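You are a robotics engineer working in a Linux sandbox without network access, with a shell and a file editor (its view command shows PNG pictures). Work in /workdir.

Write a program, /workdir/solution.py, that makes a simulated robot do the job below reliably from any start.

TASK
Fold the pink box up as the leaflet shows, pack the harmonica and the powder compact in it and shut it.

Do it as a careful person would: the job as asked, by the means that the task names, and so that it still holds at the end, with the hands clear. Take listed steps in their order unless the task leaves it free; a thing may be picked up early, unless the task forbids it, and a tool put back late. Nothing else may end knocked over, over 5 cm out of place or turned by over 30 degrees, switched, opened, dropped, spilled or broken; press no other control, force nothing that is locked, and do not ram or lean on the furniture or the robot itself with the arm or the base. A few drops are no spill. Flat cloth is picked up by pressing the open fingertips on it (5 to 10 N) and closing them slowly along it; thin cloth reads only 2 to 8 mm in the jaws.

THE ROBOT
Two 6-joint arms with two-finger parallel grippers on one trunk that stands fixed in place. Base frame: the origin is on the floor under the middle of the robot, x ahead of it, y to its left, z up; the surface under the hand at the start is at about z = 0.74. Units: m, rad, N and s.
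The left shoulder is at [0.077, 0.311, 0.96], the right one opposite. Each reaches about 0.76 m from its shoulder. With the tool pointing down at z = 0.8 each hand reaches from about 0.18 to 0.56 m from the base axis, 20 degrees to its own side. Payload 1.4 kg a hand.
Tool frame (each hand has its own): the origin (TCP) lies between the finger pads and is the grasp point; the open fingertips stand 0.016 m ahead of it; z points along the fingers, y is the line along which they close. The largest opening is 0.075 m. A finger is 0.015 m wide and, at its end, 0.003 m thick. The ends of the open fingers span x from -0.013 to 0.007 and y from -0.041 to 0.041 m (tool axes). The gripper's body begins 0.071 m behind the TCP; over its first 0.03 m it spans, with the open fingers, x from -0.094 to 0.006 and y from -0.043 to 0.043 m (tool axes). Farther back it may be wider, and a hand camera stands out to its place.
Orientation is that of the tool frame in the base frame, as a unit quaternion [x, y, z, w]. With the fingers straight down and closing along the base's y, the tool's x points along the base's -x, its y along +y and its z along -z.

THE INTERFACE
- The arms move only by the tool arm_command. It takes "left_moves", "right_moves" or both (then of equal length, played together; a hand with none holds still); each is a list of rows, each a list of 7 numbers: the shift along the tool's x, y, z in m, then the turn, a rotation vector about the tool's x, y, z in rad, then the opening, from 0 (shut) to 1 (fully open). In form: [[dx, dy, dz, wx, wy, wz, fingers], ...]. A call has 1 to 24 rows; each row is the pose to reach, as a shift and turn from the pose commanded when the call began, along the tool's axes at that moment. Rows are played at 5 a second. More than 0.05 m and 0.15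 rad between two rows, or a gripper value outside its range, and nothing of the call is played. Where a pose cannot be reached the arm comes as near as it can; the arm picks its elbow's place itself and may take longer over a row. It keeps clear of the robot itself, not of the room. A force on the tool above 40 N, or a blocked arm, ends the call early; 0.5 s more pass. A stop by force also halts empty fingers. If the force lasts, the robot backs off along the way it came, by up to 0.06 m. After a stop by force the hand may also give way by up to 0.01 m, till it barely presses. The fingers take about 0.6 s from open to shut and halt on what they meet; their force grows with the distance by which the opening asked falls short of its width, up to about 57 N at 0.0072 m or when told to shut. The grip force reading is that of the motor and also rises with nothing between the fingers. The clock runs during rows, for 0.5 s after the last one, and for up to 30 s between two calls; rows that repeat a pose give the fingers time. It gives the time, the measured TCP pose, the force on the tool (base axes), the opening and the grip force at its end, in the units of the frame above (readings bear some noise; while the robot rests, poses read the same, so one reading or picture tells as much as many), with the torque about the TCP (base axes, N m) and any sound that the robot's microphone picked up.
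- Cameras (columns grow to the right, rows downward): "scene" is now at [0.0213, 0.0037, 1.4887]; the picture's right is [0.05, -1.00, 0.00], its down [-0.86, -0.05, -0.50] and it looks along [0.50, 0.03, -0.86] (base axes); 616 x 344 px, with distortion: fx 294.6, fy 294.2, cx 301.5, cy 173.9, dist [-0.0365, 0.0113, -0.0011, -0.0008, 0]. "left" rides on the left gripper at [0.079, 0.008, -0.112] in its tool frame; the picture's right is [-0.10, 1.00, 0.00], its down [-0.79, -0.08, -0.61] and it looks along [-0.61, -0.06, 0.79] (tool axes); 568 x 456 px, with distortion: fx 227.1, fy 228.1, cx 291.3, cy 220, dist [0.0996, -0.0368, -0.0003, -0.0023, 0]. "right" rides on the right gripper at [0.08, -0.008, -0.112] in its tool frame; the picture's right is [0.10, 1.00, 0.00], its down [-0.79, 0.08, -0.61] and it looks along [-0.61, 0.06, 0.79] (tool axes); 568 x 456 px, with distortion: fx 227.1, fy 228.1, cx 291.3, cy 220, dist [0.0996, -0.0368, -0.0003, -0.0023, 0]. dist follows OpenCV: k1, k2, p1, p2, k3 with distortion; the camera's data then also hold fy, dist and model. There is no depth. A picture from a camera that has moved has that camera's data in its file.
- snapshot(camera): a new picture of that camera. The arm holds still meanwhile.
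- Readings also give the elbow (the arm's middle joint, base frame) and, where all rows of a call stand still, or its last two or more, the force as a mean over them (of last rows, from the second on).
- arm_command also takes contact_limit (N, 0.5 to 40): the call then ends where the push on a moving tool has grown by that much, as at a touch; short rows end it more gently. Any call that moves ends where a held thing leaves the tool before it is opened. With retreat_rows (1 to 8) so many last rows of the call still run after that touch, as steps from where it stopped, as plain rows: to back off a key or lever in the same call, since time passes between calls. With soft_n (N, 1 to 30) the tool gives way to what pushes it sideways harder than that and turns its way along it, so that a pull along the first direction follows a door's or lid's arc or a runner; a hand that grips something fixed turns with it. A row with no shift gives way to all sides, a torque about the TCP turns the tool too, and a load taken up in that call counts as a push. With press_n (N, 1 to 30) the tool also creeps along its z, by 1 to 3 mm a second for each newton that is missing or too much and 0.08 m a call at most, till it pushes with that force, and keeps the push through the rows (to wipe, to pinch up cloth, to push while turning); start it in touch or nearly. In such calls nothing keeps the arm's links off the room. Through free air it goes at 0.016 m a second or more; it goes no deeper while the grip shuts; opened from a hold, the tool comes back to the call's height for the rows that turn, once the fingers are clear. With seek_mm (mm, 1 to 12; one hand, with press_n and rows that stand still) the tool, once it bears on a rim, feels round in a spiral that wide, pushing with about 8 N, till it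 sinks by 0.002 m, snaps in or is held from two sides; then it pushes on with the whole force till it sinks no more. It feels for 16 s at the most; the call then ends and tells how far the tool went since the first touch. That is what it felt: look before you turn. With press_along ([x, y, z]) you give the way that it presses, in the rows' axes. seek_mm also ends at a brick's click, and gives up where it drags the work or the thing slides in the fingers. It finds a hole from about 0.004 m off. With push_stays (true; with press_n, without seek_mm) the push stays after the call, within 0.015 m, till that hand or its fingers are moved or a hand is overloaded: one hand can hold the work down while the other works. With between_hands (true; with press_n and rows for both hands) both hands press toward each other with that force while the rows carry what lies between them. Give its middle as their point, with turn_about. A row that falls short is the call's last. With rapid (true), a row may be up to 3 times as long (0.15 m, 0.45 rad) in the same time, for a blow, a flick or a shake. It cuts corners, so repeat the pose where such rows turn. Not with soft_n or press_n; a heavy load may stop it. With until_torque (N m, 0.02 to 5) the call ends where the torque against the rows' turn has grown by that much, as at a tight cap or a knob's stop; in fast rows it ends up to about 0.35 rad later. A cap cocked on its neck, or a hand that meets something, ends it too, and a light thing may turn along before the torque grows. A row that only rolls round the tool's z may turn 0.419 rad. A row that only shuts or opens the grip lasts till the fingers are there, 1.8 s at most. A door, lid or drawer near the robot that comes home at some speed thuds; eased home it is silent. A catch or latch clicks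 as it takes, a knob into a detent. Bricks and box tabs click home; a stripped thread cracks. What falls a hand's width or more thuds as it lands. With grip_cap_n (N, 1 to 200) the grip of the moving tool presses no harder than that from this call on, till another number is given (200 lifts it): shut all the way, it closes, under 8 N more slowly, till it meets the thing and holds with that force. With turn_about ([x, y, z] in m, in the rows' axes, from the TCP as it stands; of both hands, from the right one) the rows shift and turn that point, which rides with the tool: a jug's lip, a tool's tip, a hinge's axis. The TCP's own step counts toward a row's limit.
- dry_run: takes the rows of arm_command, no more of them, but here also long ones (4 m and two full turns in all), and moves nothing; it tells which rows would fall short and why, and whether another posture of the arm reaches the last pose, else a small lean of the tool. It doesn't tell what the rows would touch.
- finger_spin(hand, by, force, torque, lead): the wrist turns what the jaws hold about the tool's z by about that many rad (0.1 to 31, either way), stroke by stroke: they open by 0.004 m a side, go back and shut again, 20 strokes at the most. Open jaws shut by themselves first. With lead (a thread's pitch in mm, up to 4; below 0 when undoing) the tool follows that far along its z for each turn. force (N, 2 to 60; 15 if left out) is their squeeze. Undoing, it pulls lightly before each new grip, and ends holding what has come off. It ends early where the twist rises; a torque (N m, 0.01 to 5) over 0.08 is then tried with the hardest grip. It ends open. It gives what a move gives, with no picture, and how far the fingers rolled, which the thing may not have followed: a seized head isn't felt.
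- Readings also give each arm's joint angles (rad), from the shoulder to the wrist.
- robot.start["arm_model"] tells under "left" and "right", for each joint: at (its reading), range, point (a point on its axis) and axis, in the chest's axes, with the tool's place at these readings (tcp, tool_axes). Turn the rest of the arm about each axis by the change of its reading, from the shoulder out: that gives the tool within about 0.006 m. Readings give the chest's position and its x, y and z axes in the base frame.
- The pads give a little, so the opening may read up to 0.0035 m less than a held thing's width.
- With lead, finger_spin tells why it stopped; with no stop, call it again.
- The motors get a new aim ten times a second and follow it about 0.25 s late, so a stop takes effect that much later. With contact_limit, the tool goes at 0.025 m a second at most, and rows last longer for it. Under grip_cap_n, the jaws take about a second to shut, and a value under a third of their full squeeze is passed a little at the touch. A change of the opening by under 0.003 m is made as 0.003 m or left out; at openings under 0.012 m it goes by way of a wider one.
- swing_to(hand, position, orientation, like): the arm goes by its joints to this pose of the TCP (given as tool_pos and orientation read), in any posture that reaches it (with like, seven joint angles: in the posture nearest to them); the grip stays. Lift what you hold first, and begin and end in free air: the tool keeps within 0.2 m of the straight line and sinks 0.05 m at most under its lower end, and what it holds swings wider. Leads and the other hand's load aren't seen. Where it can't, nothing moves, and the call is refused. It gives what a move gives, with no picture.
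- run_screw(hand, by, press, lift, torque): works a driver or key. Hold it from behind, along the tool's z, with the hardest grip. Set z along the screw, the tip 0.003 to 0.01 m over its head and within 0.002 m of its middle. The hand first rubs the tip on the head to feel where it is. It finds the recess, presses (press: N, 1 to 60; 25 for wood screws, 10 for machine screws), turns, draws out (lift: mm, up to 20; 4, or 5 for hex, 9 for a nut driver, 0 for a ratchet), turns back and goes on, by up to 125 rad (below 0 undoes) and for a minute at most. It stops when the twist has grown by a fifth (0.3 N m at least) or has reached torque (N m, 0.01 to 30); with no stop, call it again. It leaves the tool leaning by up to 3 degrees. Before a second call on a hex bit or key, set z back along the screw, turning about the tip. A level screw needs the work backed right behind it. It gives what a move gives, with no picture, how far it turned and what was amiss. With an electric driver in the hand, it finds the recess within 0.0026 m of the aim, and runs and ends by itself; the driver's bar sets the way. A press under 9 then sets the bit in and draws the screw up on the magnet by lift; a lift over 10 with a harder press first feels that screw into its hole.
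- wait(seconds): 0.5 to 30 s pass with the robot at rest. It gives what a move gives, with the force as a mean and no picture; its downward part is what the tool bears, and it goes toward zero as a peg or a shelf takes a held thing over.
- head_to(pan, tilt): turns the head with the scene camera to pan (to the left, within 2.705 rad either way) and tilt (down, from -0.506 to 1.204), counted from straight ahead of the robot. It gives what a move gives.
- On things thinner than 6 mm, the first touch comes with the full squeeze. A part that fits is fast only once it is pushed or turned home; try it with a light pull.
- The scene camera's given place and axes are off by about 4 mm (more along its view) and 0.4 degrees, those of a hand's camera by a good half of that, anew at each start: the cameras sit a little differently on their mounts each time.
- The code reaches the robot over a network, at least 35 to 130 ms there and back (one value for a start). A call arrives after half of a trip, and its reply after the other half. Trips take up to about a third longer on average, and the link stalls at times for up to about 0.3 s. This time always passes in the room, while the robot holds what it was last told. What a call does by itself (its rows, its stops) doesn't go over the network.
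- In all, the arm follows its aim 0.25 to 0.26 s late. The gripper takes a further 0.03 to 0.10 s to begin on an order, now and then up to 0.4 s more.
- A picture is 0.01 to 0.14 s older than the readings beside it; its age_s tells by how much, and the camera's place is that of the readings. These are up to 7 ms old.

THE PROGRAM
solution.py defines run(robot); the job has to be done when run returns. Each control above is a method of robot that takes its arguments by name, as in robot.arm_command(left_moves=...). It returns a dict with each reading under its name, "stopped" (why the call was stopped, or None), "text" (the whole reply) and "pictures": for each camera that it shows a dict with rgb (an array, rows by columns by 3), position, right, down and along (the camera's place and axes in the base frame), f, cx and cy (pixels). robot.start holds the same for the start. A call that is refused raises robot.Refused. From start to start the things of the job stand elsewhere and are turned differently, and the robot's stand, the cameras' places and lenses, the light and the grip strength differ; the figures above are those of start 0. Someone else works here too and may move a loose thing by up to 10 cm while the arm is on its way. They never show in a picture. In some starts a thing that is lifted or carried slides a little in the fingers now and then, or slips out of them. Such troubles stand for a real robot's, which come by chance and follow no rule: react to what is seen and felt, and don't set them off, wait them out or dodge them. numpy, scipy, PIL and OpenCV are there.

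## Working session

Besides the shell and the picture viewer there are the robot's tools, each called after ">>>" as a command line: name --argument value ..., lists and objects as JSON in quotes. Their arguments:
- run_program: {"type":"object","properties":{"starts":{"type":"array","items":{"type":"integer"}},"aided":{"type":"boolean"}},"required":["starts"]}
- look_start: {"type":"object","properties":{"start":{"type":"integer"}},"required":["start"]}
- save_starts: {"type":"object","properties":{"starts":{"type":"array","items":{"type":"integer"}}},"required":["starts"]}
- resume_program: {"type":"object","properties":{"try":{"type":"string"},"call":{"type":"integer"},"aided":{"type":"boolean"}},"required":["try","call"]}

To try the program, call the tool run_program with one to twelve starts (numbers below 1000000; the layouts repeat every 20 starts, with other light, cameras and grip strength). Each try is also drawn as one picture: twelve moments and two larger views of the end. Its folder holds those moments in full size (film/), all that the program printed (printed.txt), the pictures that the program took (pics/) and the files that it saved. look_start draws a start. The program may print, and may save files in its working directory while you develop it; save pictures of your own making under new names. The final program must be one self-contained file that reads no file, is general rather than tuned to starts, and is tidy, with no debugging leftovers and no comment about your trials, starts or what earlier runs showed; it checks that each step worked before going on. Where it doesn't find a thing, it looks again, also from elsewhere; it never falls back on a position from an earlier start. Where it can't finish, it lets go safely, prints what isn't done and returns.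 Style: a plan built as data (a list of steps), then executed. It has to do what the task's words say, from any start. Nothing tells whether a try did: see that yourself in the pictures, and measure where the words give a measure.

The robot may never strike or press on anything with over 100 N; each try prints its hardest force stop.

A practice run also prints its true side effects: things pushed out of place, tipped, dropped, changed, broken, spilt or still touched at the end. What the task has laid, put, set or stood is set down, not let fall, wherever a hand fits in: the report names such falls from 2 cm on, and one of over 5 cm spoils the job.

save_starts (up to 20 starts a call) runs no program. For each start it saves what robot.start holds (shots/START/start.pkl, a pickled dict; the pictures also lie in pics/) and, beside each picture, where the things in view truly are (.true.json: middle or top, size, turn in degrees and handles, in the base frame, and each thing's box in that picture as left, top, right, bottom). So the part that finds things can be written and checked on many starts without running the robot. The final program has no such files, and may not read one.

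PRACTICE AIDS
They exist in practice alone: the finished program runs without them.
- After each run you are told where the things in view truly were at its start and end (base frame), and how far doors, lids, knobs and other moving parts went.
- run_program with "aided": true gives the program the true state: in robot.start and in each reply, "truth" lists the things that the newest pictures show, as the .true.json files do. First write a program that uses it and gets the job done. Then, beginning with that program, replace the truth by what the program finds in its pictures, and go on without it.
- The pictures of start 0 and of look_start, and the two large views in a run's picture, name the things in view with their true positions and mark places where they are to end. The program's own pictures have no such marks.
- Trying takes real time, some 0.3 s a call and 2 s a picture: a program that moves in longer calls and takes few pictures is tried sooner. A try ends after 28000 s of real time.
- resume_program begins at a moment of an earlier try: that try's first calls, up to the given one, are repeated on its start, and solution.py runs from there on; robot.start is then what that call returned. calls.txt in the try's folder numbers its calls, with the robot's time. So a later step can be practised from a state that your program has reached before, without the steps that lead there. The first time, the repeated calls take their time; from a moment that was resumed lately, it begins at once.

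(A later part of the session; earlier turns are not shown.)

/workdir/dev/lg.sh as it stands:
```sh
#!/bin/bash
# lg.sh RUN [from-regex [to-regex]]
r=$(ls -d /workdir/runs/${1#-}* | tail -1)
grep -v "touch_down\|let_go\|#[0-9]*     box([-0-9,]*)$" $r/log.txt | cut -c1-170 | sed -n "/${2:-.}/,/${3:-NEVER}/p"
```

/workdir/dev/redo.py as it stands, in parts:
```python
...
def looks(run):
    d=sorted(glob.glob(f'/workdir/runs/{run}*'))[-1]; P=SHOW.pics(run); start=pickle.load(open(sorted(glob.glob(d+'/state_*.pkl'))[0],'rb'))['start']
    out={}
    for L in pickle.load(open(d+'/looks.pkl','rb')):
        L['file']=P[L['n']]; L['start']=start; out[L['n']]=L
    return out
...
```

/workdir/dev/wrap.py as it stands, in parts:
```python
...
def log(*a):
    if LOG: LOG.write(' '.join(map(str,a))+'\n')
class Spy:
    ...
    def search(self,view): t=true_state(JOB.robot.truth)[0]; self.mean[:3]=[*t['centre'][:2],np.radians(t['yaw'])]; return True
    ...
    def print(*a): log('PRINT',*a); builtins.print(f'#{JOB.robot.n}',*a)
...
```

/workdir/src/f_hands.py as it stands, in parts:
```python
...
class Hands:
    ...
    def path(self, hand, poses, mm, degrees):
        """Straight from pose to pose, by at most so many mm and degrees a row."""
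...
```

>>> run_program --starts '[0,2,3,6,7,12,14,16]' --aided true

```text
start 0: the program ran to its end; ended at 469 s after 273 calls; force stops 0; side effects: none; picture: runs/081_start0/film.png
truly, at the start (base frame, m): pink box middle [0.389, -0.023, 0.741], turned 36.0 degrees; harmonica middle [0.61, 0.224, 0.749], turned -73.0 degrees; pink box inside top [0.388, -0.022, 0.743], turned 36.0 degrees; powder compact middle [0.628, -0.155, 0.748], turned -79.0 degrees; cedar ring middle [0.385, 0.505, 0.79], turned -81.0 degrees; folded orange t-shirt middle [0.386, 0.51, 0.771], turned -89.0 degrees; pink box left side middle [0.299, -0.089, 0.741], turned to 0.0 degrees (shut 90.0, open 0.0); folded red t-shirt middle [0.385, 0.502, 0.75], turned -91.0 degrees; pink box left front ear middle [0.36, -0.171, 0.741], turned to -0.0 degrees (shut 90.0, open 0.0); pink box left back ear middle [0.239, -0.006, 0.741], turned to 0.0 degrees (shut 90.0, open 0.0); pink box front wall middle [0.452, -0.109, 0.741], turned to -0.0 degrees (shut 90.0, open 0.0); pink box wall top middle [0.471, -0.135, 0.741], turned to -0.0 degrees (shut 90.0, open 0.0); pink box inner wall middle [0.49, -0.162, 0.741], turned to -0.0 degrees (shut 90.0, open 0.0); pink box back wall middle [0.327, 0.063, 0.741], turned to -0.0 degrees (shut 90.0, open 0.0); pink box lid flap middle [0.21, 0.222, 0.741], turned to 0.0 degrees (shut 90.0, open 0.0); pink box right side middle [0.479, 0.043, 0.741], turned to -0.0 degrees (shut 90.0, open 0.0)
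truly, at the end (base frame, m): pink box middle [0.368, 0.027, 0.741], turned 17.0 degrees; harmonica middle [0.61, 0.224, 0.749], turned -73.0 degrees; pink box inside top [0.368, 0.028, 0.743], turned 17.0 degrees; powder compact middle [0.628, -0.155, 0.748], turned -79.0 degrees; cedar block middle [0.345, -0.435, 0.779], turned -73.0 degrees; brush middle [0.42, -0.435, 0.784], turned -88.0 degrees; folded grey shorts middle [0.386, -0.432, 0.763], turned -89.0 degrees; pink box lid flap middle [0.279, 0.317, 0.742], turned to 0.4 degrees (shut 90.0, open 0.0); cedar ring middle [0.385, 0.505, 0.79], turned -81.0 degrees; folded black shorts middle [0.373, -0.442, 0.747], turned -91.0 degrees; folded orange t-shirt middle [0.386, 0.51, 0.771], turned -89.0 degrees; pink box lid middle [0.307, 0.225, 0.741], turned to -0.0 degrees (shut 90.0, open 0.0); folded red t-shirt middle [0.385, 0.502, 0.75], turned -91.0 degrees; pink box right lid wing middle [0.401, 0.257, 0.742], turned to 0.4 degrees (shut 90.0, open 0.0); pink box left lid wing middle [0.211, 0.199, 0.742], turned to 0.1 degrees (shut 90.0, open 0.0); pink box back wall middle [0.337, 0.128, 0.741], turned to 0.0 degrees (shut 90.0, open 0.0)
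truly, parts that move: pink box left side turns from 90 (shut) to 0 (open) degrees: 0 at the start, 0 to 150.9 on the way, 88.9 at the end; pink box left front ear turns from 90 (shut) to 0 (open) degrees: -0 at the start, -33.2 to 161.9 on the way, 89.6 at the end; pink box left back ear turns from 90 (shut) to 0 (open) degrees: 0 at the start, -33.5 to 172.1 on the way, 90.6 at the end; pink box front wall turns from 90 (shut) to 0 (open) degrees: -0 at the start, -2.7 to 90.5 on the way, 89.7 at the end; pink box wall top turns from 90 (shut) to 0 (open) degrees: -0 at the start, -0.4 to 96.8 on the way, 70 at the end; pink box inner wall turns from 90 (shut) to 0 (open) degrees: -0 at the start, -0 to 110.3 on the way, 107 at the end; pink box back wall turns from 90 (shut) to 0 (open) degrees: -0 at the start, -1.8 to 0.8 on the way, 0 at the end; pink box lid flap turns from 90 (shut) to 0 (open) degrees: 0 at the start, 0 to 0.5 on the way, 0.4 at the end
#251 Trouble while trying to press the tabs home: the tabs do not click home
#271 Trouble while trying to press the tabs home: the tabs do not click home
#271 GAVE UP 14

start 2: the program ran to its end; ended at 660 s after 386 calls; force stops 0; side effects: harmonica was dropped, not set down; harmonica was let fall 9 cm into its place; picture: runs/081_start2/film.png
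truly, at the start (base frame, m): pink box middle [0.351, 0.049, 0.741], turned 17.0 degrees; harmonica middle [0.492, 0.267, 0.749], turned 100.0 degrees; pink box inside top [0.35, 0.051, 0.743], turned 17.0 degrees; powder compact middle [0.555, -0.123, 0.748], turned -64.0 degrees; brush middle [0.32, -0.385, 0.784], turned -88.0 degrees; cedar block middle [0.245, -0.385, 0.779], turned -73.0 degrees; folded grey shorts middle [0.286, -0.382, 0.763], turned -89.0 degrees; pink box lid middle [0.289, 0.247, 0.741], turned to 0.0 degrees (shut 90.0, open 0.0); folded black shorts middle [0.273, -0.392, 0.747], turned -91.0 degrees; pink box right lid wing middle [0.382, 0.28, 0.741], turned to 0.0 degrees (shut 90.0, open 0.0); pink box back wall middle [0.319, 0.151, 0.741], turned to -0.0 degrees (shut 90.0, open 0.0); pink box lid flap middle [0.26, 0.339, 0.741], turned to 0.0 degrees (shut 90.0, open 0.0); pink box right back ear middle [0.426, 0.181, 0.741], turned to 0.0 degrees (shut 90.0, open 0.0); pink box left lid wing middle [0.193, 0.22, 0.741], turned to 0.0 degrees (shut 90.0, open 0.0); pink box left back ear middle [0.214, 0.114, 0.741], turned to 0.0 degrees (shut 90.0, open 0.0); pink box right side middle [0.457, 0.083, 0.741], turned to -0.0 degrees (shut 90.0, open 0.0)
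truly, at the end (base frame, m): pink box middle [0.262, -0.231, 0.753], turned 4.0 degrees; harmonica middle [0.38, 0.055, 0.749], turned 85.0 degrees; pink box inside top [0.262, -0.229, 0.754], turned 4.0 degrees; powder compact middle [0.555, -0.123, 0.748], turned -64.0 degrees; pink box wall top middle [0.266, -0.294, 0.823], turned to 83.7 degrees (shut 90.0, open 0.0); pink box front wall middle [0.267, -0.302, 0.794], turned to 89.6 degrees (shut 90.0, open 0.0); pink box inner wall middle [0.266, -0.295, 0.794], turned to 95.6 degrees (shut 90.0, open 0.0); brush middle [0.314, -0.423, 0.784], turned -89.0 degrees; cedar block middle [0.24, -0.423, 0.779], turned -74.0 degrees; folded grey shorts middle [0.281, -0.421, 0.763], turned -90.0 degrees; folded black shorts middle [0.268, -0.427, 0.747], turned -90.0 degrees; pink box right side middle [0.343, -0.221, 0.782], turned to 89.5 degrees (shut 90.0, open 0.0); pink box left side middle [0.18, -0.232, 0.782], turned to 89.0 degrees (shut 90.0, open 0.0); cedar ring middle [0.285, 0.555, 0.79], turned -81.0 degrees; folded orange t-shirt middle [0.286, 0.56, 0.771], turned -89.0 degrees; pink box right back ear middle [0.309, -0.151, 0.771], turned to 90.2 degrees (shut 90.0, open 0.0)
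truly, parts that move: pink box lid turns from 90 (shut) to 0 (open) degrees: 0 at the start, -6.8 to 9.4 on the way, -1.9 at the end; pink box right lid wing turns from 90 (shut) to 0 (open) degrees: 0 at the start, 0 to 157.2 on the way, 87.4 at the end; pink box back wall turns from 90 (shut) to 0 (open) degrees: -0 at the start, -2 to 63.2 on the way, 15.5 at the end; pink box lid flap turns from 90 (shut) to 0 (open) degrees: 0 at the start, 0 to 139 on the way, 70.1 at the end; pink box right back ear turns from 90 (shut) to 0 (open) degrees: 0 at the start, -29.6 to 172 on the way, 90.2 at the end; pink box left lid wing turns from 90 (shut) to 0 (open) degrees: 0 at the start, 0 to 172 on the way, 95.9 at the end; pink box left back ear turns from 90 (shut) to 0 (open) degrees: 0 at the start, -35.1 to 172.1 on the way, 90.1 at the end; pink box right side turns from 90 (shut) to 0 (open) degrees: -0 at the start, -0 to 149.8 on the way, 89.5 at the end
#374 Trouble while trying to pack the harmonica: the box is not where it was
#382 Trouble while trying to pack the harmonica: the harmonica is not where it was
#382 GAVE UP 20

start 3: the program ran to its end; ended at 766 s after 433 calls; force stops 0; side effects: none; picture: runs/081_start3/film.png
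truly, at the start (base frame, m): pink box middle [0.347, -0.032, 0.741], turned -8.0 degrees; harmonica middle [0.588, 0.159, 0.749], turned -125.0 degrees; pink box inside top [0.347, -0.031, 0.743], turned -8.0 degrees; powder compact middle [0.582, -0.267, 0.748], turned -119.0 degrees; cedar block middle [0.295, -0.535, 0.779], turned -73.0 degrees; cedar ring middle [0.335, 0.405, 0.79], turned -81.0 degrees; brush middle [0.37, -0.535, 0.784], turned -88.0 degrees; folded grey shorts middle [0.336, -0.532, 0.763], turned -89.0 degrees; folded orange t-shirt middle [0.336, 0.41, 0.771], turned -89.0 degrees; folded black shorts middle [0.323, -0.542, 0.747], turned -91.0 degrees; folded red t-shirt middle [0.335, 0.402, 0.75], turned -91.0 degrees; pink box lid flap middle [0.389, 0.268, 0.741], turned to 0.0 degrees (shut 90.0, open 0.0); green t-shirt middle [0.57, -0.501, 0.776], its own corners (two of the hem, then the upper outer ends) [[0.491, -0.505, 0.745], [0.563, -0.497, 0.745], [0.619, -0.599, 0.745], [0.515, -0.424, 0.745]], the middle of its top edge [0.654, -0.524, 0.749], 21% lying open; white tray middle [0.567, -0.51, 0.765], turned -90.0 degrees; pink box left lid wing middle [0.278, 0.19, 0.741], turned to 0.0 degrees (shut 90.0, open 0.0); blue shorts middle [0.571, 0.38, 0.775], its own corners (two of the hem, then the upper outer ends) [[0.522, 0.396, 0.745], [0.564, 0.28, 0.745], [0.605, 0.328, 0.745], [0.602, 0.373, 0.745]], the middle of its top edge [0.665, 0.409, 0.749], 26% lying open
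truly, at the end (base frame, m): pink box middle [0.374, -0.136, 0.741], turned -3.0 degrees; harmonica middle [0.374, -0.109, 0.752], turned 178.0 degrees; cedar ring middle [0.335, 0.405, 0.79], turned -81.0 degrees; folded orange t-shirt middle [0.336, 0.41, 0.771], turned -89.0 degrees; folded red t-shirt middle [0.335, 0.402, 0.75], turned -91.0 degrees; pink box wall top middle [0.369, -0.21, 0.801], turned to 83.3 degrees (shut 90.0, open 0.0); pink box left front ear middle [0.317, -0.206, 0.771], turned to 89.6 degrees (shut 90.0, open 0.0); pink box front wall middle [0.369, -0.213, 0.771], turned to 89.6 degrees (shut 90.0, open 0.0); cedar block middle [0.295, -0.535, 0.779], turned -73.0 degrees; pink box inner wall middle [0.37, -0.206, 0.772], turned to 96.0 degrees (shut 90.0, open 0.0); pink box lid flap middle [0.37, -0.201, 0.774], turned to 87.2 degrees (shut 90.0, open 0.0); brush middle [0.37, -0.535, 0.784], turned -88.0 degrees; folded grey shorts middle [0.336, -0.532, 0.763], turned -89.0 degrees; folded black shorts middle [0.323, -0.542, 0.747], turned -91.0 degrees; pink box lid middle [0.374, -0.129, 0.8], turned to 92.6 degrees (shut 90.0, open 0.0); pink box left lid wing middle [0.3, -0.128, 0.777], turned to 96.7 degrees (shut 90.0, open 0.0)
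truly, parts that move: pink box lid flap turns from 90 (shut) to 0 (open) degrees: 0 at the start, 0 to 144.3 on the way, 87.2 at the end; pink box left lid wing turns from 90 (shut) to 0 (open) degrees: 0 at the start, 0 to 172 on the way, 96.7 at the end; pink box inner wall turns from 90 (shut) to 0 (open) degrees: -0 at the start, -0 to 107.1 on the way, 96 at the end; pink box wall top turns from 90 (shut) to 0 (open) degrees: -0 at the start, -0.5 to 97.9 on the way, 83.3 at the end; pink box front wall turns from 90 (shut) to 0 (open) degrees: -0 at the start, -1.6 to 90.5 on the way, 89.6 at the end; pink box lid turns from 90 (shut) to 0 (open) degrees: 0 at the start, -5.2 to 92.6 on the way, 92.6 at the end; pink box back wall turns from 90 (shut) to 0 (open) degrees: -0 at the start, -1.1 to 90.5 on the way, 87.9 at the end; pink box left back ear turns from 90 (shut) to 0 (open) degrees: 0 at the start, -34 to 172 on the way, 90 at the end
#367 Trouble while trying to pack the harmonica: the harmonica is not in the jaws
#432 reached the end 432

start 6: the program ran to its end; ended at 545 s after 327 calls; force stops 1, the hardest at 40 N; side effects: none; picture: runs/081_start6/film.png
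truly, at the start (base frame, m): pink box middle [0.325, -0.097, 0.741], turned 26.0 degrees; harmonica middle [0.525, 0.135, 0.749], turned 163.0 degrees; pink box inside top [0.324, -0.096, 0.743], turned 26.0 degrees; powder compact middle [0.547, -0.206, 0.748], turned -85.0 degrees; cedar ring middle [0.285, 0.455, 0.79], turned -81.0 degrees; folded orange t-shirt middle [0.286, 0.46, 0.771], turned -89.0 degrees; cedar block middle [0.245, -0.485, 0.779], turned -73.0 degrees; brush middle [0.32, -0.485, 0.784], turned -88.0 degrees; folded red t-shirt middle [0.285, 0.452, 0.75], turned -91.0 degrees; folded grey shorts middle [0.286, -0.482, 0.763], turned -89.0 degrees; folded black shorts middle [0.273, -0.492, 0.747], turned -91.0 degrees; blue shorts middle [0.521, 0.43, 0.775], its own corners (two of the hem, then the upper outer ends) [[0.472, 0.446, 0.745], [0.514, 0.33, 0.745], [0.555, 0.378, 0.745], [0.552, 0.423, 0.745]], the middle of its top edge [0.615, 0.459, 0.749], 26% lying open; tub middle [0.517, 0.43, 0.777], turned -90.0 degrees; pink box left front ear middle [0.271, -0.239, 0.741], turned to -0.0 degrees (shut 90.0, open 0.0); pink box lid flap middle [0.19, 0.174, 0.741], turned to -0.0 degrees (shut 90.0, open 0.0); green t-shirt middle [0.52, -0.451, 0.776], its own corners (two of the hem, then the upper outer ends) [[0.441, -0.455, 0.745], [0.513, -0.447, 0.745], [0.569, -0.549, 0.745], [0.465, -0.374, 0.745]], the middle of its top edge [0.604, -0.474, 0.749], 21% lying open
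truly, at the end (base frame, m): pink box middle [0.365, -0.007, 0.741], turned 24.0 degrees; harmonica middle [0.519, 0.138, 0.749], turned 135.0 degrees; pink box inside top [0.364, -0.006, 0.743], turned 24.0 degrees; powder compact middle [0.554, -0.213, 0.748], turned -86.0 degrees; cedar ring middle [0.285, 0.455, 0.79], turned -81.0 degrees; folded orange t-shirt middle [0.286, 0.46, 0.771], turned -89.0 degrees; brush middle [0.32, -0.485, 0.784], turned -88.0 degrees; cedar block middle [0.245, -0.485, 0.779], turned -73.0 degrees; folded grey shorts middle [0.286, -0.482, 0.763], turned -89.0 degrees; folded red t-shirt middle [0.285, 0.452, 0.75], turned -91.0 degrees; pink box lid flap middle [0.243, 0.271, 0.742], turned to 0.4 degrees (shut 90.0, open 0.0); folded black shorts middle [0.273, -0.492, 0.747], turned -91.0 degrees; pink box right lid wing middle [0.371, 0.226, 0.742], turned to 0.2 degrees (shut 90.0, open 0.0); pink box lid middle [0.282, 0.183, 0.741], turned to -0.0 degrees (shut 90.0, open 0.0); green t-shirt middle [0.52, -0.451, 0.776], its own corners (two of the hem, then the upper outer ends) [[0.441, -0.455, 0.745], [0.513, -0.447, 0.745], [0.569, -0.549, 0.745], [0.465, -0.374, 0.745]], the middle of its top edge [0.604, -0.474, 0.749], 21% lying open; blue shorts middle [0.521, 0.43, 0.775], its own corners (two of the hem, then the upper outer ends) [[0.472, 0.446, 0.745], [0.514, 0.33, 0.745], [0.555, 0.378, 0.745], [0.552, 0.423, 0.745]], the middle of its top edge [0.615, 0.459, 0.749], 26% lying open
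truly, parts that move: pink box left front ear turns from 90 (shut) to 0 (open) degrees: -0 at the start, -34.7 to 162.3 on the way, 89.6 at the end; pink box lid flap turns from 90 (shut) to 0 (open) degrees: -0 at the start, -0 to 0.5 on the way, 0.4 at the end; pink box inner wall turns from 90 (shut) to 0 (open) degrees: -0 at the start, -0 to 109.6 on the way, 107.6 at the end; pink box wall top turns from 90 (shut) to 0 (open) degrees: -0 at the start, -0.4 to 96.8 on the way, 70 at the end; pink box front wall turns from 90 (shut) to 0 (open) degrees: -0 at the start, -0.6 to 90.5 on the way, 89.8 at the end; pink box right back ear turns from 90 (shut) to 0 (open) degrees: 0 at the start, -32.6 to 172 on the way, 90.8 at the end; pink box right lid wing turns from 90 (shut) to 0 (open) degrees: 0 at the start, 0 to 0.2 on the way, 0.2 at the end; pink box back wall turns from 90 (shut) to 0 (open) degrees: -0 at the start, -2.6 to 0.4 on the way, 0 at the end
#169 Trouble while trying to lift the inner wall's edge: the right arm was stopped: stopped in row 7 (right hand): the force on the tool passed its limit at 40 N (the readings are from after the stop); the commanded pose is now the measured one
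#305 Trouble while trying to press the tabs home: the tabs do not click home
#325 Trouble while trying to press the tabs home: the tabs do not click home
#325 GAVE UP 14

start 7: the program ran to its end; ended at 721 s after 414 calls; force stops 0; side effects: none; picture: runs/081_start7/film.png
truly, at the start (base frame, m): pink box middle [0.341, 0.164, 0.741], turned 8.0 degrees; harmonica middle [0.581, 0.31, 0.749], turned -76.0 degrees; pink box inside top [0.341, 0.165, 0.743], turned 8.0 degrees; powder compact middle [0.593, -0.073, 0.748], turned -75.0 degrees; cedar block middle [0.295, -0.335, 0.779], turned -73.0 degrees; brush middle [0.37, -0.335, 0.784], turned -88.0 degrees; folded grey shorts middle [0.336, -0.332, 0.763], turned -89.0 degrees; folded black shorts middle [0.323, -0.342, 0.747], turned -91.0 degrees; pink box back wall middle [0.326, 0.269, 0.741], turned to -0.0 degrees (shut 90.0, open 0.0); pink box left back ear middle [0.217, 0.251, 0.741], turned to 0.0 degrees (shut 90.0, open 0.0); pink box lid middle [0.313, 0.369, 0.741], turned to 0.0 degrees (shut 90.0, open 0.0); pink box left lid wing middle [0.214, 0.359, 0.741], turned to 0.0 degrees (shut 90.0, open 0.0); pink box left side middle [0.231, 0.149, 0.741], turned to -0.0 degrees (shut 90.0, open 0.0); pink box right back ear middle [0.437, 0.28, 0.741], turned to 0.0 degrees (shut 90.0, open 0.0); pink box right lid wing middle [0.411, 0.386, 0.741], turned to 0.0 degrees (shut 90.0, open 0.0); pink box right side middle [0.451, 0.179, 0.741], turned to -0.0 degrees (shut 90.0, open 0.0)
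truly, at the end (base frame, m): pink box middle [0.366, 0.02, 0.741], turned -2.0 degrees; harmonica middle [0.363, 0.049, 0.752], turned -4.0 degrees; cedar block middle [0.295, -0.335, 0.779], turned -73.0 degrees; brush middle [0.37, -0.335, 0.784], turned -88.0 degrees; folded grey shorts middle [0.336, -0.332, 0.763], turned -89.0 degrees; folded black shorts middle [0.323, -0.342, 0.747], turned -91.0 degrees; cedar ring middle [0.335, 0.605, 0.79], turned -81.0 degrees; folded orange t-shirt middle [0.336, 0.61, 0.771], turned -89.0 degrees; folded red t-shirt middle [0.335, 0.602, 0.75], turned -91.0 degrees; pink box left back ear middle [0.317, 0.096, 0.771], turned to 89.6 degrees (shut 90.0, open 0.0); green t-shirt middle [0.57, -0.301, 0.776], its own corners (two of the hem, then the upper outer ends) [[0.491, -0.305, 0.745], [0.563, -0.297, 0.745], [0.619, -0.399, 0.745], [0.515, -0.224, 0.745]], the middle of its top edge [0.654, -0.324, 0.749], 21% lying open; pink box back wall middle [0.37, 0.098, 0.771], turned to 87.9 degrees (shut 90.0, open 0.0); white tray middle [0.567, -0.31, 0.765], turned -90.0 degrees; pink box wall top middle [0.363, -0.053, 0.801], turned to 80.5 degrees (shut 90.0, open 0.0); pink box right back ear middle [0.422, 0.091, 0.771], turned to 89.5 degrees (shut 90.0, open 0.0); pink box left front ear middle [0.311, -0.051, 0.771], turned to 89.6 degrees (shut 90.0, open 0.0)
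truly, parts that move: pink box back wall turns from 90 (shut) to 0 (open) degrees: -0 at the start, -3.7 to 90.4 on the way, 87.9 at the end; pink box left back ear turns from 90 (shut) to 0 (open) degrees: 0 at the start, -29.8 to 172.1 on the way, 89.6 at the end; pink box lid turns from 90 (shut) to 0 (open) degrees: 0 at the start, -3.5 to 92.7 on the way, 92.4 at the end; pink box left lid wing turns from 90 (shut) to 0 (open) degrees: 0 at the start, 0 to 172 on the way, 96.7 at the end; pink box left side turns from 90 (shut) to 0 (open) degrees: -0 at the start, -0 to 149.7 on the way, 89.7 at the end; pink box right back ear turns from 90 (shut) to 0 (open) degrees: 0 at the start, -29.9 to 172 on the way, 89.5 at the end; pink box right lid wing turns from 90 (shut) to 0 (open) degrees: 0 at the start, 0 to 172 on the way, 98.2 at the end; pink box right side turns from 90 (shut) to 0 (open) degrees: -0 at the start, -0 to 149.8 on the way, 89.7 at the end
#413 reached the end 413

start 12: the program ran to its end; ended at 465 s after 268 calls; force stops 0; side effects: none; picture: runs/081_start12/film.png
truly, at the start (base frame, m): pink box middle [0.345, -0.061, 0.741], turned 7.0 degrees; harmonica middle [0.579, 0.163, 0.749], turned -152.0 degrees; pink box inside top [0.345, -0.059, 0.743], turned 7.0 degrees; powder compact middle [0.607, -0.176, 0.748], turned -69.0 degrees; cedar ring middle [0.335, 0.455, 0.79], turned -81.0 degrees; folded orange t-shirt middle [0.336, 0.46, 0.771], turned -89.0 degrees; folded red t-shirt middle [0.335, 0.452, 0.75], turned -91.0 degrees; pink box left front ear middle [0.248, -0.177, 0.741], turned to -0.0 degrees (shut 90.0, open 0.0); pink box front wall middle [0.359, -0.166, 0.741], turned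 to -0.0 degrees (shut 90.0, open 0.0); pink box wall top middle [0.363, -0.199, 0.741], turned to -0.0 degrees (shut 90.0, open 0.0); pink box inner wall middle [0.367, -0.231, 0.741], turned to -0.0 degrees (shut 90.0, open 0.0); pink box left side middle [0.235, -0.075, 0.741], turned to -0.0 degrees (shut 90.0, open 0.0); blue shorts middle [0.571, 0.43, 0.775], its own corners (two of the hem, then the upper outer ends) [[0.522, 0.446, 0.745], [0.564, 0.33, 0.745], [0.605, 0.378, 0.745], [0.602, 0.423, 0.745]], the middle of its top edge [0.665, 0.459, 0.749], 26% lying open; tub middle [0.567, 0.43, 0.777], turned -90.0 degrees; pink box right front ear middle [0.468, -0.148, 0.741], turned to -0.0 degrees (shut 90.0, open 0.0); pink box left back ear middle [0.222, 0.027, 0.741], turned to 0.0 degrees (shut 90.0, open 0.0)
truly, at the end (base frame, m): pink box middle [0.362, -0.005, 0.741], turned 23.0 degrees; harmonica middle [0.579, 0.163, 0.749], turned -152.0 degrees; pink box inside top [0.362, -0.003, 0.743], turned 23.0 degrees; powder compact middle [0.607, -0.176, 0.748], turned -69.0 degrees; cedar ring middle [0.335, 0.455, 0.79], turned -81.0 degrees; folded orange t-shirt middle [0.336, 0.46, 0.771], turned -89.0 degrees; cedar block middle [0.295, -0.485, 0.779], turned -73.0 degrees; brush middle [0.37, -0.485, 0.784], turned -88.0 degrees; folded red t-shirt middle [0.335, 0.452, 0.75], turned -91.0 degrees; folded grey shorts middle [0.336, -0.482, 0.763], turned -89.0 degrees; pink box lid flap middle [0.245, 0.275, 0.742], turned to 0.1 degrees (shut 90.0, open 0.0); folded black shorts middle [0.323, -0.492, 0.747], turned -91.0 degrees; pink box right lid wing middle [0.373, 0.228, 0.742], turned to 0.2 degrees (shut 90.0, open 0.0); pink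 box lid middle [0.282, 0.186, 0.741], turned to 0.0 degrees (shut 90.0, open 0.0); pink box left lid wing middle [0.189, 0.151, 0.742], turned to 0.5 degrees (shut 90.0, open 0.0); pink box left front ear middle [0.342, -0.093, 0.771], turned to 89.6 degrees (shut 90.0, open 0.0)
truly, parts that move: pink box left front ear turns from 90 (shut) to 0 (open) degrees: -0 at the start, -35 to 162.4 on the way, 89.6 at the end; pink box front wall turns from 90 (shut) to 0 (open) degrees: -0 at the start, -0.3 to 90.5 on the way, 89.8 at the end; pink box wall top turns from 90 (shut) to 0 (open) degrees: -0 at the start, -0.5 to 97.4 on the way, 70 at the end; pink box inner wall turns from 90 (shut) to 0 (open) degrees: -0 at the start, -0 to 110.1 on the way, 107.5 at the end; pink box left side turns from 90 (shut) to 0 (open) degrees: -0 at the start, -0 to 151.2 on the way, 89.1 at the end; pink box right front ear turns from 90 (shut) to 0 (open) degrees: -0 at the start, -35.8 to 159.1 on the way, 89.6 at the end; pink box left back ear turns from 90 (shut) to 0 (open) degrees: 0 at the start, -35.3 to 172 on the way, 90.4 at the end; pink box lid flap turns from 90 (shut) to 0 (open) degrees: 0 at the start, 0 to 0.1 on the way, 0.1 at the end
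#246 Trouble while trying to press the tabs home: the tabs do not click home
#266 Trouble while trying to press the tabs home: the tabs do not click home
#266 GAVE UP 14

start 14: the program ran to its end; ended at 481 s after 268 calls; force stops 0; side effects: none; picture: runs/081_start14/film.png
truly, at the start (base frame, m): pink box middle [0.357, 0.058, 0.741], turned 36.0 degrees; harmonica middle [0.548, 0.211, 0.749], turned -113.0 degrees; pink box inside top [0.356, 0.059, 0.743], turned 36.0 degrees; powder compact middle [0.597, -0.151, 0.748], turned -85.0 degrees; cedar block middle [0.295, -0.435, 0.779], turned -73.0 degrees; brush middle [0.37, -0.435, 0.784], turned -88.0 degrees; folded grey shorts middle [0.336, -0.432, 0.763], turned -89.0 degrees; folded black shorts middle [0.323, -0.442, 0.747], turned -91.0 degrees; cedar ring middle [0.335, 0.505, 0.79], turned -81.0 degrees; folded orange t-shirt middle [0.336, 0.51, 0.771], turned -89.0 degrees; folded red t-shirt middle [0.335, 0.502, 0.75], turned -91.0 degrees; pink box lid flap middle [0.179, 0.304, 0.741], turned to 0.0 degrees (shut 90.0, open 0.0); green t-shirt middle [0.57, -0.401, 0.776], its own corners (two of the hem, then the upper outer ends) [[0.491, -0.405, 0.745], [0.563, -0.397, 0.745], [0.619, -0.499, 0.745], [0.515, -0.324, 0.745]], the middle of its top edge [0.654, -0.424, 0.749], 21% lying open; pink box right lid wing middle [0.314, 0.287, 0.741], turned to 0.0 degrees (shut 90.0, open 0.0); white tray middle [0.567, -0.41, 0.765], turned -90.0 degrees; pink box lid middle [0.236, 0.226, 0.741], turned to -0.0 degrees (shut 90.0, open 0.0)
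truly, at the end (base frame, m): pink box middle [0.37, 0.034, 0.742], turned 19.0 degrees; harmonica middle [0.548, 0.211, 0.749], turned -113.0 degrees; pink box inside top [0.369, 0.036, 0.743], turned 19.0 degrees; powder compact middle [0.597, -0.151, 0.748], turned -85.0 degrees; cedar block middle [0.295, -0.435, 0.779], turned -73.0 degrees; brush middle [0.37, -0.435, 0.784], turned -88.0 degrees; folded grey shorts middle [0.336, -0.432, 0.763], turned -89.0 degrees; cedar ring middle [0.335, 0.505, 0.79], turned -81.0 degrees; folded black shorts middle [0.323, -0.442, 0.747], turned -91.0 degrees; pink box lid flap middle [0.269, 0.321, 0.742], turned to 0.3 degrees (shut 90.0, open 0.0); folded orange t-shirt middle [0.336, 0.51, 0.771], turned -89.0 degrees; pink box lid middle [0.301, 0.23, 0.741], turned to 0.0 degrees (shut 90.0, open 0.0); pink box right lid wing middle [0.394, 0.266, 0.742], turned to 0.2 degrees (shut 90.0, open 0.0); folded red t-shirt middle [0.335, 0.502, 0.75], turned -91.0 degrees; pink box left lid wing middle [0.206, 0.2, 0.742], turned to 0.2 degrees (shut 90.0, open 0.0); pink box back wall middle [0.335, 0.135, 0.741], turned to -0.0 degrees (shut 90.0, open 0.0)
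truly, parts that move: pink box lid flap turns from 90 (shut) to 0 (open) degrees: 0 at the start, 0 to 0.4 on the way, 0.3 at the end; pink box right lid wing turns from 90 (shut) to 0 (open) degrees: 0 at the start, 0 to 0.2 on the way, 0.2 at the end; pink box lid turns from 90 (shut) to 0 (open) degrees: -0 at the start, -0.3 to 1 on the way, 0 at the end; pink box left front ear turns from 90 (shut) to 0 (open) degrees: -0 at the start, -34 to 162.4 on the way, 89.6 at the end; pink box right back ear turns from 90 (shut) to 0 (open) degrees: 0 at the start, -29.6 to 172.1 on the way, 91.5 at the end; pink box back wall turns from 90 (shut) to 0 (open) degrees: -0 at the start, -1.4 to 0.3 on the way, -0 at the end; pink box right side turns from 90 (shut) to 0 (open) degrees: -0 at the start, -0 to 149.6 on the way, 88.8 at the end; pink box left back ear turns from 90 (shut) to 0 (open) degrees: 0 at the start, -34.3 to 172.1 on the way, 90.6 at the end
#246 Trouble while trying to press the tabs home: the tabs do not click home
#266 Trouble while trying to press the tabs home: the tabs do not click home
#266 GAVE UP 14

start 16: the program ran to its end; ended at 140 s after 91 calls; force stops 0; side effects: none; picture: runs/081_start16/film.png
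truly, at the start (base frame, m): pink box middle [0.419, 0.035, 0.741], turned -14.0 degrees; harmonica middle [0.587, 0.359, 0.749], turned -105.0 degrees; pink box inside top [0.42, 0.037, 0.743], turned -14.0 degrees; powder compact middle [0.61, -0.089, 0.748], turned -106.0 degrees; cedar block middle [0.295, -0.335, 0.779], turned -73.0 degrees; cedar ring middle [0.335, 0.605, 0.79], turned -81.0 degrees; brush middle [0.37, -0.335, 0.784], turned -88.0 degrees; folded orange t-shirt middle [0.336, 0.61, 0.771], turned -89.0 degrees; folded grey shorts middle [0.336, -0.332, 0.763], turned -89.0 degrees; folded red t-shirt middle [0.335, 0.602, 0.75], turned -91.0 degrees; folded black shorts middle [0.323, -0.342, 0.747], turned -91.0 degrees; pink box left lid wing middle [0.375, 0.264, 0.741], turned to 0.0 degrees (shut 90.0, open 0.0); pink box lid flap middle [0.494, 0.329, 0.741], turned to 0.0 degrees (shut 90.0, open 0.0); green t-shirt middle [0.57, -0.301, 0.776], its own corners (two of the hem, then the upper outer ends) [[0.491, -0.305, 0.745], [0.563, -0.297, 0.745], [0.619, -0.399, 0.745], [0.515, -0.224, 0.745]], the middle of its top edge [0.654, -0.324, 0.749], 21% lying open; white tray middle [0.567, -0.31, 0.765], turned -90.0 degrees; blue shorts middle [0.571, 0.58, 0.775], its own corners (two of the hem, then the upper outer ends) [[0.522, 0.596, 0.745], [0.564, 0.48, 0.745], [0.605, 0.529, 0.745], [0.602, 0.573, 0.745]], the middle of its top edge [0.665, 0.609, 0.749], 26% lying open
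truly, at the end (base frame, m): pink box middle [0.378, 0.072, 0.742], turned 7.0 degrees; harmonica middle [0.587, 0.359, 0.749], turned -105.0 degrees; pink box inside top [0.378, 0.073, 0.743], turned 7.0 degrees; powder compact middle [0.61, -0.089, 0.748], turned -106.0 degrees; cedar block middle [0.295, -0.335, 0.779], turned -73.0 degrees; brush middle [0.37, -0.335, 0.784], turned -88.0 degrees; folded grey shorts middle [0.336, -0.332, 0.763], turned -89.0 degrees; folded black shorts middle [0.323, -0.342, 0.747], turned -91.0 degrees; pink box lid flap middle [0.341, 0.373, 0.742], turned to 0.6 degrees (shut 90.0, open 0.0); pink box lid middle [0.353, 0.278, 0.741], turned to 0.0 degrees (shut 90.0, open 0.0); pink box left lid wing middle [0.254, 0.269, 0.742], turned to 0.6 degrees (shut 90.0, open 0.0); pink box right lid wing middle [0.451, 0.293, 0.742], turned to 0.2 degrees (shut 90.0, open 0.0); pink box back wall middle [0.365, 0.177, 0.741], turned to 0.0 degrees (shut 90.0, open 0.0); pink box left back ear middle [0.256, 0.16, 0.742], turned to 0.0 degrees (shut 90.0, open 0.0); cedar ring middle [0.335, 0.605, 0.79], turned -81.0 degrees; folded orange t-shirt middle [0.336, 0.61, 0.771], turned -89.0 degrees
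truly, parts that move: pink box left lid wing turns from 90 (shut) to 0 (open) degrees: 0 at the start, 0 to 0.6 on the way, 0.6 at the end; pink box lid flap turns from 90 (shut) to 0 (open) degrees: 0 at the start, 0 to 0.7 on the way, 0.6 at the end; pink box inner wall turns from 90 (shut) to 0 (open) degrees: -0 at the start, -0 to 0.3 on the way, 0.2 at the end; pink box wall top turns from 90 (shut) to 0 (open) degrees: -0 at the start, -0.2 to 0.2 on the way, -0.2 at the end; pink box left back ear turns from 90 (shut) to 0 (open) degrees: 0 at the start, 0 to 0 on the way, 0 at the end; pink box lid turns from 90 (shut) to 0 (open) degrees: 0 at the start, 0 to 0.1 on the way, 0 at the end; pink box back wall turns from 90 (shut) to 0 (open) degrees: -0 at the start, -0 to -0 on the way, 0 at the end; pink box left side turns from 90 (shut) to 0 (open) degrees: -0 at the start, -0 to 0.1 on the way, 0.1 at the end
#67 Trouble while trying to fold the near side up: the left arm was stopped: a pose is out of reach
#83 Trouble while trying to fold the near side up: the left arm was stopped: a pose is out of reach
#83 GAVE UP 5
```

```bash
cd /workdir; for s in 0 12 14 6 7 3 2; do echo "---- $s"; dev/lg.sh 081_start$s "== 12" "== 15" | grep "hold_side:10\|roll_in:8\|roll_in:10\|heard\|STOP\|[lrs](" | head -7 | cut -c1-150; done; grep -h swing_to runs/081*/log.txt | head -30
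```

```text
---- 0
#196 l(100, 132) box(371,26,17) err[ 1.4 -3.6  0. ]
#199 hold_side:10 l at [79 35 38] off [-2  5 -4] F [ 2 -1 14] gap 1.9 g56
#202 r(108, 174) box(369,25,18) err[-0.7  3.6 -0.4] s+=89/90
  #215 STOP stopped in row 2 (right hand): the held thing left the tool; the commanded pose is now the measured one
#219 roll_in:8 l at [83 28 38] off [ 1 -2 -4] F [ 1 -5 13] gap 1.9 g57
  #223 STOP stopped in row 1 (right hand): the held thing left the tool; the commanded pose is now the measured one
#225 roll_in:10 r at [-37 -73  17] off [1 0 8] F [1 0 1] gap 8.4 g57
---- 12
#197 l(99, 140) box(367,-8,23) err[ 1.4 -2.1  0.2]
#200 hold_side:10 l at [77 36 36] off [-4  6 -6] F [ 2 -3 14] gap 1.9 g55
#203 r(127, 177) box(365,-8,23) err[-2.4  4.3  0.5] s+=90/90
#218 roll_in:8 l at [81 30 36] off [-1  0 -6] F [ 2 -8 10] gap 1.9 g55
#222 roll_in:10 r at [-38 -74  13] off [ 0 -1  4] F [1 1 1] gap 8.4 g55
#230 r(56, 63) box(362,-5,23) err[-3.5  1.6  0.2] rim=70/85 inner=109/95 front=90/90 fe-=90/86 fe+=90/86 s-=89/90
#236 r(53, 55) box(362,-5,23) err[-1.6 -0.2 -0.2] rim=70/85 inner=108/95
---- 14
#197 l(102, 150) box(373,30,20) err[-9.6 -3.5 -0.1]
#200 hold_side:10 l at [78 34 35] off [-3  4 -7] F [ 3 -3 12] gap 1.9 g56
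#203 r(142, 190) box(373,30,21) err[-11.3   4.3  -1. ] s+=90/89 inner=23/27
#218 roll_in:8 l at [79 29 35] off [-4 -1 -7] F [-2 -5 12] gap 1.9 g54
#222 roll_in:10 r at [-38 -74  14] off [ 0 -1  5] F [3 1 1] gap 8.4 g55
#230 r(53, 55) box(370,34,19) err[-13.6   1.    0.3] rim=70/85 inner=109/95 front=90/90 fe-=90/87 fe+=90/86 s-=89/91
#236 r(47, 48) box(370,34,19) err[-10.5  -0.7  -0.1] rim=70/85 inner=108/95
---- 6
#250 l(109, 148) box(366,-9,24) err[-2.7 -3.7  0.1] inner=26/30
#253 hold_side:10 l at [81 35 37] off [ 0  5 -5] F [ 2 -4 13] gap 1.9 g53
#256 r(179, 215) box(366,-9,24) err[-2.3  3.   0.3] s+=91/89 inner=26/30
  #268 STOP stopped in row 2 (right hand): the held thing left the tool; the commanded pose is now the measured one
  #271 STOP stopped in row 2 (right hand): the held thing left the tool; the commanded pose is now the measured one
#275 roll_in:8 l at [81 31 36] off [-1  1 -6] F [-3 -2 15] gap 1.9 g53
#279 roll_in:10 r at [-39 -74  11] off [-1 -1  2] F [3 0 2] gap 8.9 g21
---- 7
#197 l(71, 122) box(358,84,8) err[ 4.4 -5.4  0.1]
#200 hold_side:10 l at [79 33 36] off [-3  3 -6] F [ 1  0 12] gap 2.2 g57
#203 r(166, 230) box(356,83,9) err[ 3.3 -1.  -0.7] s+=90/89
  #216 STOP stopped in row 2 (right hand): the held thing left the tool; the commanded pose is now the measured one
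  #217 STOP stopped in row 2 (right hand): the held thing left the tool; the commanded pose is now the measured one
  #219 STOP stopped in row 1 (right hand): the held thing left the tool; the commanded pose is now the measured one
  #220 STOP stopped in row 1 (right hand): the held thing left the tool; the commanded pose is now the measured one
---- 3
#198 l(113, 151) box(368,-24,25) err[-1.4 -5.2  0.1]
#201 hold_side:10 l at [80 34 38] off [-1  4 -4] F [ 1 -1 14] gap 2.1 g58
#204 r(124, 167) box(367,-25,26) err[-3.5  2.8 -0.7] s+=90/90
  #216 STOP stopped in row 2 (right hand): the held thing left the tool; the commanded pose is now the measured one
  #219 STOP stopped in row 2 (right hand): the held thing left the tool; the commanded pose is now the measured one
#223 roll_in:8 l at [81 29 38] off [-2 -1 -4] F [-2 -4 12] gap 2.1 g57
#227 roll_in:10 r at [-38 -75  10] off [ 0 -2  1] F [ 4 -1  4] gap 8.4 g58
---- 2
#194 l(90, 138) box(372,54,14) err[-0.7 -6.9  0. ]
#197 hold_side:10 l at [79 33 37] off [-2  3 -5] F [ 3 -2 13] gap 2.1 g55
#200 r(146, 212) box(372,53,14) err[-4.6 -2.3  0.2] s+=90/89 inner=21/26
#215 roll_in:8 l at [82 30 35] off [-1  0 -7] F [-4  0 15] gap 2.1 g55
#219 roll_in:10 r at [-40 -74  13] off [-2 -1  4] F [5 2 1] gap 8.4 g55
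#227 r(56, 58) box(371,55,14) err[-6.4 -4.  -0.6] rim=80/85 inner=100/95 front=90/90 fe-=90/86 fe+=90/87 s-=89/90
  #229 ! heard: click, click
  #2 swing_to right [-1.  0.  0.] was [-2.  0.  1.] other F -0.8 0.4
  #4 swing_to left [-0.  1. -3.] was [-0.  2. -3.] other F -0.9 0.1
  #229 swing_to right [-1.  0. -2.] was [-0. -0. -4.] other F 12.3 12.0
  #233 swing_to left [-0. -1. -4.] was [ 1. -1. -5.] other F -0.8 -1.6
  #2 swing_to right [0. 0. 1.] was [-1.  2.  2.] other F -1.3 -0.3
  #4 swing_to left [ 2.  1. -1.] was [ 3.  1. -1.] other F 0.5 1.4
  #2 swing_to right [-1. -2. -4.] was [-1. -2. -4.] other F 0.3 -0.5
  #4 swing_to left [ 0.  2. -1.] was [ 0.  2. -1.] other F -1.8 -1.3
  #2 swing_to right [ 1. -2. -1.] was [-0. -2. -0.] other F -0.4 0.0
  #4 swing_to left [ 1.  2. -3.] was [ 1.  2. -4.] other F 1.4 0.9
  #71 swing_to left [ 0. -0. -1.] was [ -1.   8. -30.] other F 19.5 20.0
  #87 swing_to left [-2. -1. -3.] was [ -5.   7. -29.] other F 18.8 19.3
  #2 swing_to right [-1. -1. -1.] was [-1. -1. -1.] other F -0.2 0.1
  #4 swing_to left [-1.  0. -3.] was [-0. -0. -3.] other F 0.7 0.7
  #324 swing_to left [-1.  0. -2.] was [ 2. -1. -1.] other F 16.1 16.6
  #363 swing_to right [-0.  1. -1.] was [ 2.  1. -0.] other F 0.6 1.2
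  #2 swing_to right [ 2. -1. -0.] was [ 2. -1. -0.] other F -0.2 0.4
  #4 swing_to left [-1.  1. -3.] was [-2.  1. -4.] other F 1.1 1.4
  #231 swing_to right [-2.  1. -2.] was [ 2.  2. -4.] other F 11.4 12.4
  #235 swing_to left [-1. -2. -4.] was [-0. -2. -4.] other F -1.8 -2.1
  #2 swing_to right [ 0. -2.  0.] was [ 2. -4.  3.] other F 0.2 -0.3
  #4 swing_to left [0. 1. 0.] was [0. 2. 1.] other F 1.2 0.7
  #173 swing_to right [-2. -0. -2.] was [ -2.   2. -18.] other F -0.8 1.5
  #195 swing_to left [1. 0. 3.] was [ 2. -0.  4.] other F 1.3 1.7
  #283 swing_to right [-1.  1. -3.] was [ 3.  0. -5.] other F 14.2 14.8
  #287 swing_to left [ 1. -1. -1.] was [ 1. -1. -3.] other F -1.4 -1.2
  #2 swing_to right [ 0. -1. -4.] was [ 1. -0. -5.] other F 0.6 0.4
  #4 swing_to left [ 1. -0.  2.] was [ 0. -0.  2.] other F -1.6 -2.6
  #236 swing_to right [ 1. -1. -0.] was [ 1. -2. -0.] other F 16.4 14.7
  #240 swing_to left [-1. -1. -2.] was [-2. -2. -2.] other F 0.9 0.6
```

```bash
cd /workdir; cat > dev/ang.py <<'E'
"""ang.py runprefix step [nth] [names]: true angles at the nth look of a step"""
import sys,glob,pickle,re
sys.path.insert(0,'/workdir/dev')
TRUE={'s+':'right side','s-':'left side','fe+':'right front ear','fe-':'left front ear','be+':'right back ear','be-':'left back ear','front':'front wall','rim':'wall top','inner':'inner wall','back':'back wall','lid':'lid','flap':'lid flap','w+':'right lid wing','w-':'left lid wing'}
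step=sys.argv[2]; nth=int(sys.argv[3]) if len(sys.argv)>3 else 0; names=sys.argv[4:] or 's+ s- fe+ fe- front rim inner'.split()
for d in sorted(glob.glob(f'/workdir/runs/{sys.argv[1]}*')):
    m=re.search(rf'== {step} .*@(\d+)',open(d+'/log.txt').read())
    if not m: continue
    L=[l for l in pickle.load(open(d+'/looks.pkl','rb')) if l['n']>int(m[1])]
    if len(L)<=nth: continue
    T={t['name']:t for t in L[nth]['truth']}
    print(d.split('/')[-1],L[nth]['n'],' '.join(f"{k}={T['pink box '+TRUE[k]]['now']}" for k in names if 'pink box '+TRUE[k] in T))
E
python3 dev/ang.py 081 12 1; python3 dev/ang.py 081 14 0;  python3 dev/ang.py 079 14 0; python3 dev/ang.py 081 14 1; dev/lg.sh 081_start12 "== 13" "== 14" | cut -c1-100;  dev/lg.sh 081_start2 "== 13" "== 14" | cut -c1-100
```

```text
081_start0 202 s+=89.4 s-=86.9 fe+=84.9 fe-=85.9 front=0.0 rim=1.0 inner=20.6
081_start12 203 s+=90.2 s-=87.1 fe+=84.9 fe-=86.3 front=0.0 rim=1.0 inner=24.3
081_start14 203 s+=90.1 s-=87.3 fe+=84.2 fe-=86.4 front=0.0 rim=1.2 inner=23.1
081_start2 200 s+=90.5 s-=87.1 fe+=85.1 fe-=85.8 front=0.0 rim=1.4 inner=21.1
081_start3 204 s+=90.1 s-=87.0 fe+=84.4 fe-=86.5 front=0.1 rim=1.1 inner=21.9
081_start6 256 s+=90.6 s-=87.0 fe+=84.3 fe-=85.9 front=0.0 rim=1.0 inner=25.5
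081_start7 203 s+=90.1 s-=85.7 fe+=84.6 fe-=86.5 front=0.0 rim=0.9 inner=23.8
081_start0 235 s+=89.9 s-=89.0 fe+=89.6 fe-=89.6 front=89.8 rim=69.6 inner=108.5
081_start12 230 s+=90.0 s-=89.3 fe+=89.6 fe-=89.6 front=89.8 rim=69.6 inner=108.7
081_start14 230 s+=89.0 s-=89.3 fe+=89.6 fe-=89.6 front=89.8 rim=69.6 inner=108.6
081_start2 227 s+=89.7 s-=88.8 fe+=89.6 fe-=89.6 front=89.6 rim=79.7 inner=99.5
081_start3 237 s+=89.7 s-=88.7 fe+=89.6 fe-=89.6 front=89.6 rim=79.7 inner=99.5
081_start6 289 s+=89.6 s-=88.7 fe+=89.6 fe-=89.6 front=89.9 rim=69.5 inner=108.9
081_start7 242 s+=88.5 s-=88.6 fe+=89.6 fe-=89.6 front=89.7 rim=75.8 inner=103.3
079_start3 329 s+=89.7 s-=88.6 fe+=89.6 fe-=89.6 front=89.6 rim=78.2 inner=101.0
079_start8 292 s+=88.6 s-=88.7 fe+=89.6 fe-=89.6 front=89.7 rim=76.3 inner=102.8
081_start0 241 s+=89.8 s-=89.0 fe+=89.6 fe-=89.6 front=89.8 rim=69.9 inner=108.1
081_start12 236 s+=90.0 s-=89.3 fe+=89.6 fe-=89.6 front=89.8 rim=69.8 inner=108.4
081_start14 236 s+=89.0 s-=89.3 fe+=89.6 fe-=89.6 front=89.8 rim=69.8 inner=108.2
081_start2 252 s+=89.7 s-=88.8 front=89.6 rim=81.9 inner=97.4
081_start3 248 s+=89.7 s-=88.8 fe+=89.6 fe-=89.6 front=89.6 rim=81.7 inner=97.5
081_start6 295 s+=89.6 s-=88.6 fe+=89.6 fe-=89.6 front=89.8 rim=69.7 inner=108.5
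081_start7 253 s+=88.8 s-=88.8 fe+=89.6 fe-=89.6 front=89.6 rim=80.4 inner=98.8
== 13 roll the inner wall in @208 t=364.7
#209 roll_in:3 r at [ -39 -148   56] off [-1 -1 -2] F [ 7 -4 -4] gap 50.2 g0
#210 roll_in:6 r at [ -39 -126   71] off [-1  0  1] F [ 4 -3 -1] gap 50.2 g0
#211 roll_in:6 r at [ -40 -102   80] off [-2  3  0] F [ 3 -2 -2] gap 49.9 g0
#212 roll_in:6 r at [-40 -80  83] off [-2  2 -1] F [ 3 -3 -2] gap 43.7 g0
#213 roll_in:6 r at [-39 -66  77] off [-1  0 -3] F [ 1 -5  5] gap 35.7 g0
#214 roll_in:6 r at [-38 -64  73] off [ 0 -3 -2] F [ 1 -6  7] gap 30.1 g1
#215 roll_in:6 r at [-39 -58  63] off [-1 -1 -4] F [ 1 -4  7] gap 25.1 g2
#216 roll_in:6 r at [-38 -56  55] off [ 0 -1 -3] F [ 2 -3  6] gap 23.6 g4
#217 roll_in:6 r at [-38 -54  46] off [ 0  1 -1] F [-3 -5  8] gap 23.6 g3
#218 roll_in:8 l at [81 30 36] off [-1  0 -6] F [ 2 -8 10] gap 1.9 g55
#219 roll_in:6 r at [-38 -50  36] off [0 0 1] F [-2 -3  6] gap 24.5 g3
#220 roll_in:6 r at [-38 -46  23] off [0 1 1] F [-3 -3  6] gap 29.1 g3
#221 roll_in:6 r at [-38 -43  12] off [0 2 2] F [-4 -4  6] gap 32.9 g4
#222 roll_in:10 r at [-38 -74  13] off [ 0 -1  4] F [1 1 1] gap 8.4 g55
== 14 press the tabs home @222 t=385.6
== 13 roll the inner wall in @205 t=356.8
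#206 roll_in:3 r at [ -40 -148   54] off [-2  0 -4] F [ 4 -1 -1] gap 50.2 g0
#207 roll_in:6 r at [ -39 -124   68] off [-1  1 -2] F [ 4 -2 -1] gap 50.2 g0
#208 roll_in:6 r at [ -40 -103   78] off [-2  2 -2] F [ 5 -2 -2] gap 50.0 g0
#209 roll_in:6 r at [-40 -82  81] off [-2  1 -3] F [-1 -1 -1] gap 43.9 g0
#210 roll_in:6 r at [-41 -68  75] off [-3 -2 -5] F [-2 -6  7] gap 35.7 g0
#211 roll_in:6 r at [-41 -65  71] off [-3 -4 -4] F [-3 -8 11] gap 30.0 g2
#212 roll_in:6 r at [-41 -57  62] off [-3  0 -5] F [ 3 -3  4] gap 26.5 g3
#213 roll_in:6 r at [-41 -56  52] off [-3 -2 -6] F [-4 -4  8] gap 22.1 g4
#214 roll_in:6 r at [-41 -53  43] off [-3  1 -4] F [-4 -6  7] gap 22.1 g4
#215 roll_in:8 l at [82 30 35] off [-1  0 -7] F [-4  0 15] gap 2.1 g55
#216 roll_in:6 r at [-41 -50  36] off [-3  0  1] F [-5 -5  7] gap 25.6 g3
#217 roll_in:6 r at [-40 -47  24] off [-2  0  3] F [-3 -4  7] gap 29.2 g3
#218 roll_in:6 r at [-40 -44  12] off [-2  0  2] F [ 1 -1  2] gap 31.3 g4
#219 roll_in:10 r at [-40 -74  13] off [-2 -1  4] F [5 2 1] gap 8.4 g55
== 14 press the tabs home @219 t=376.9
```

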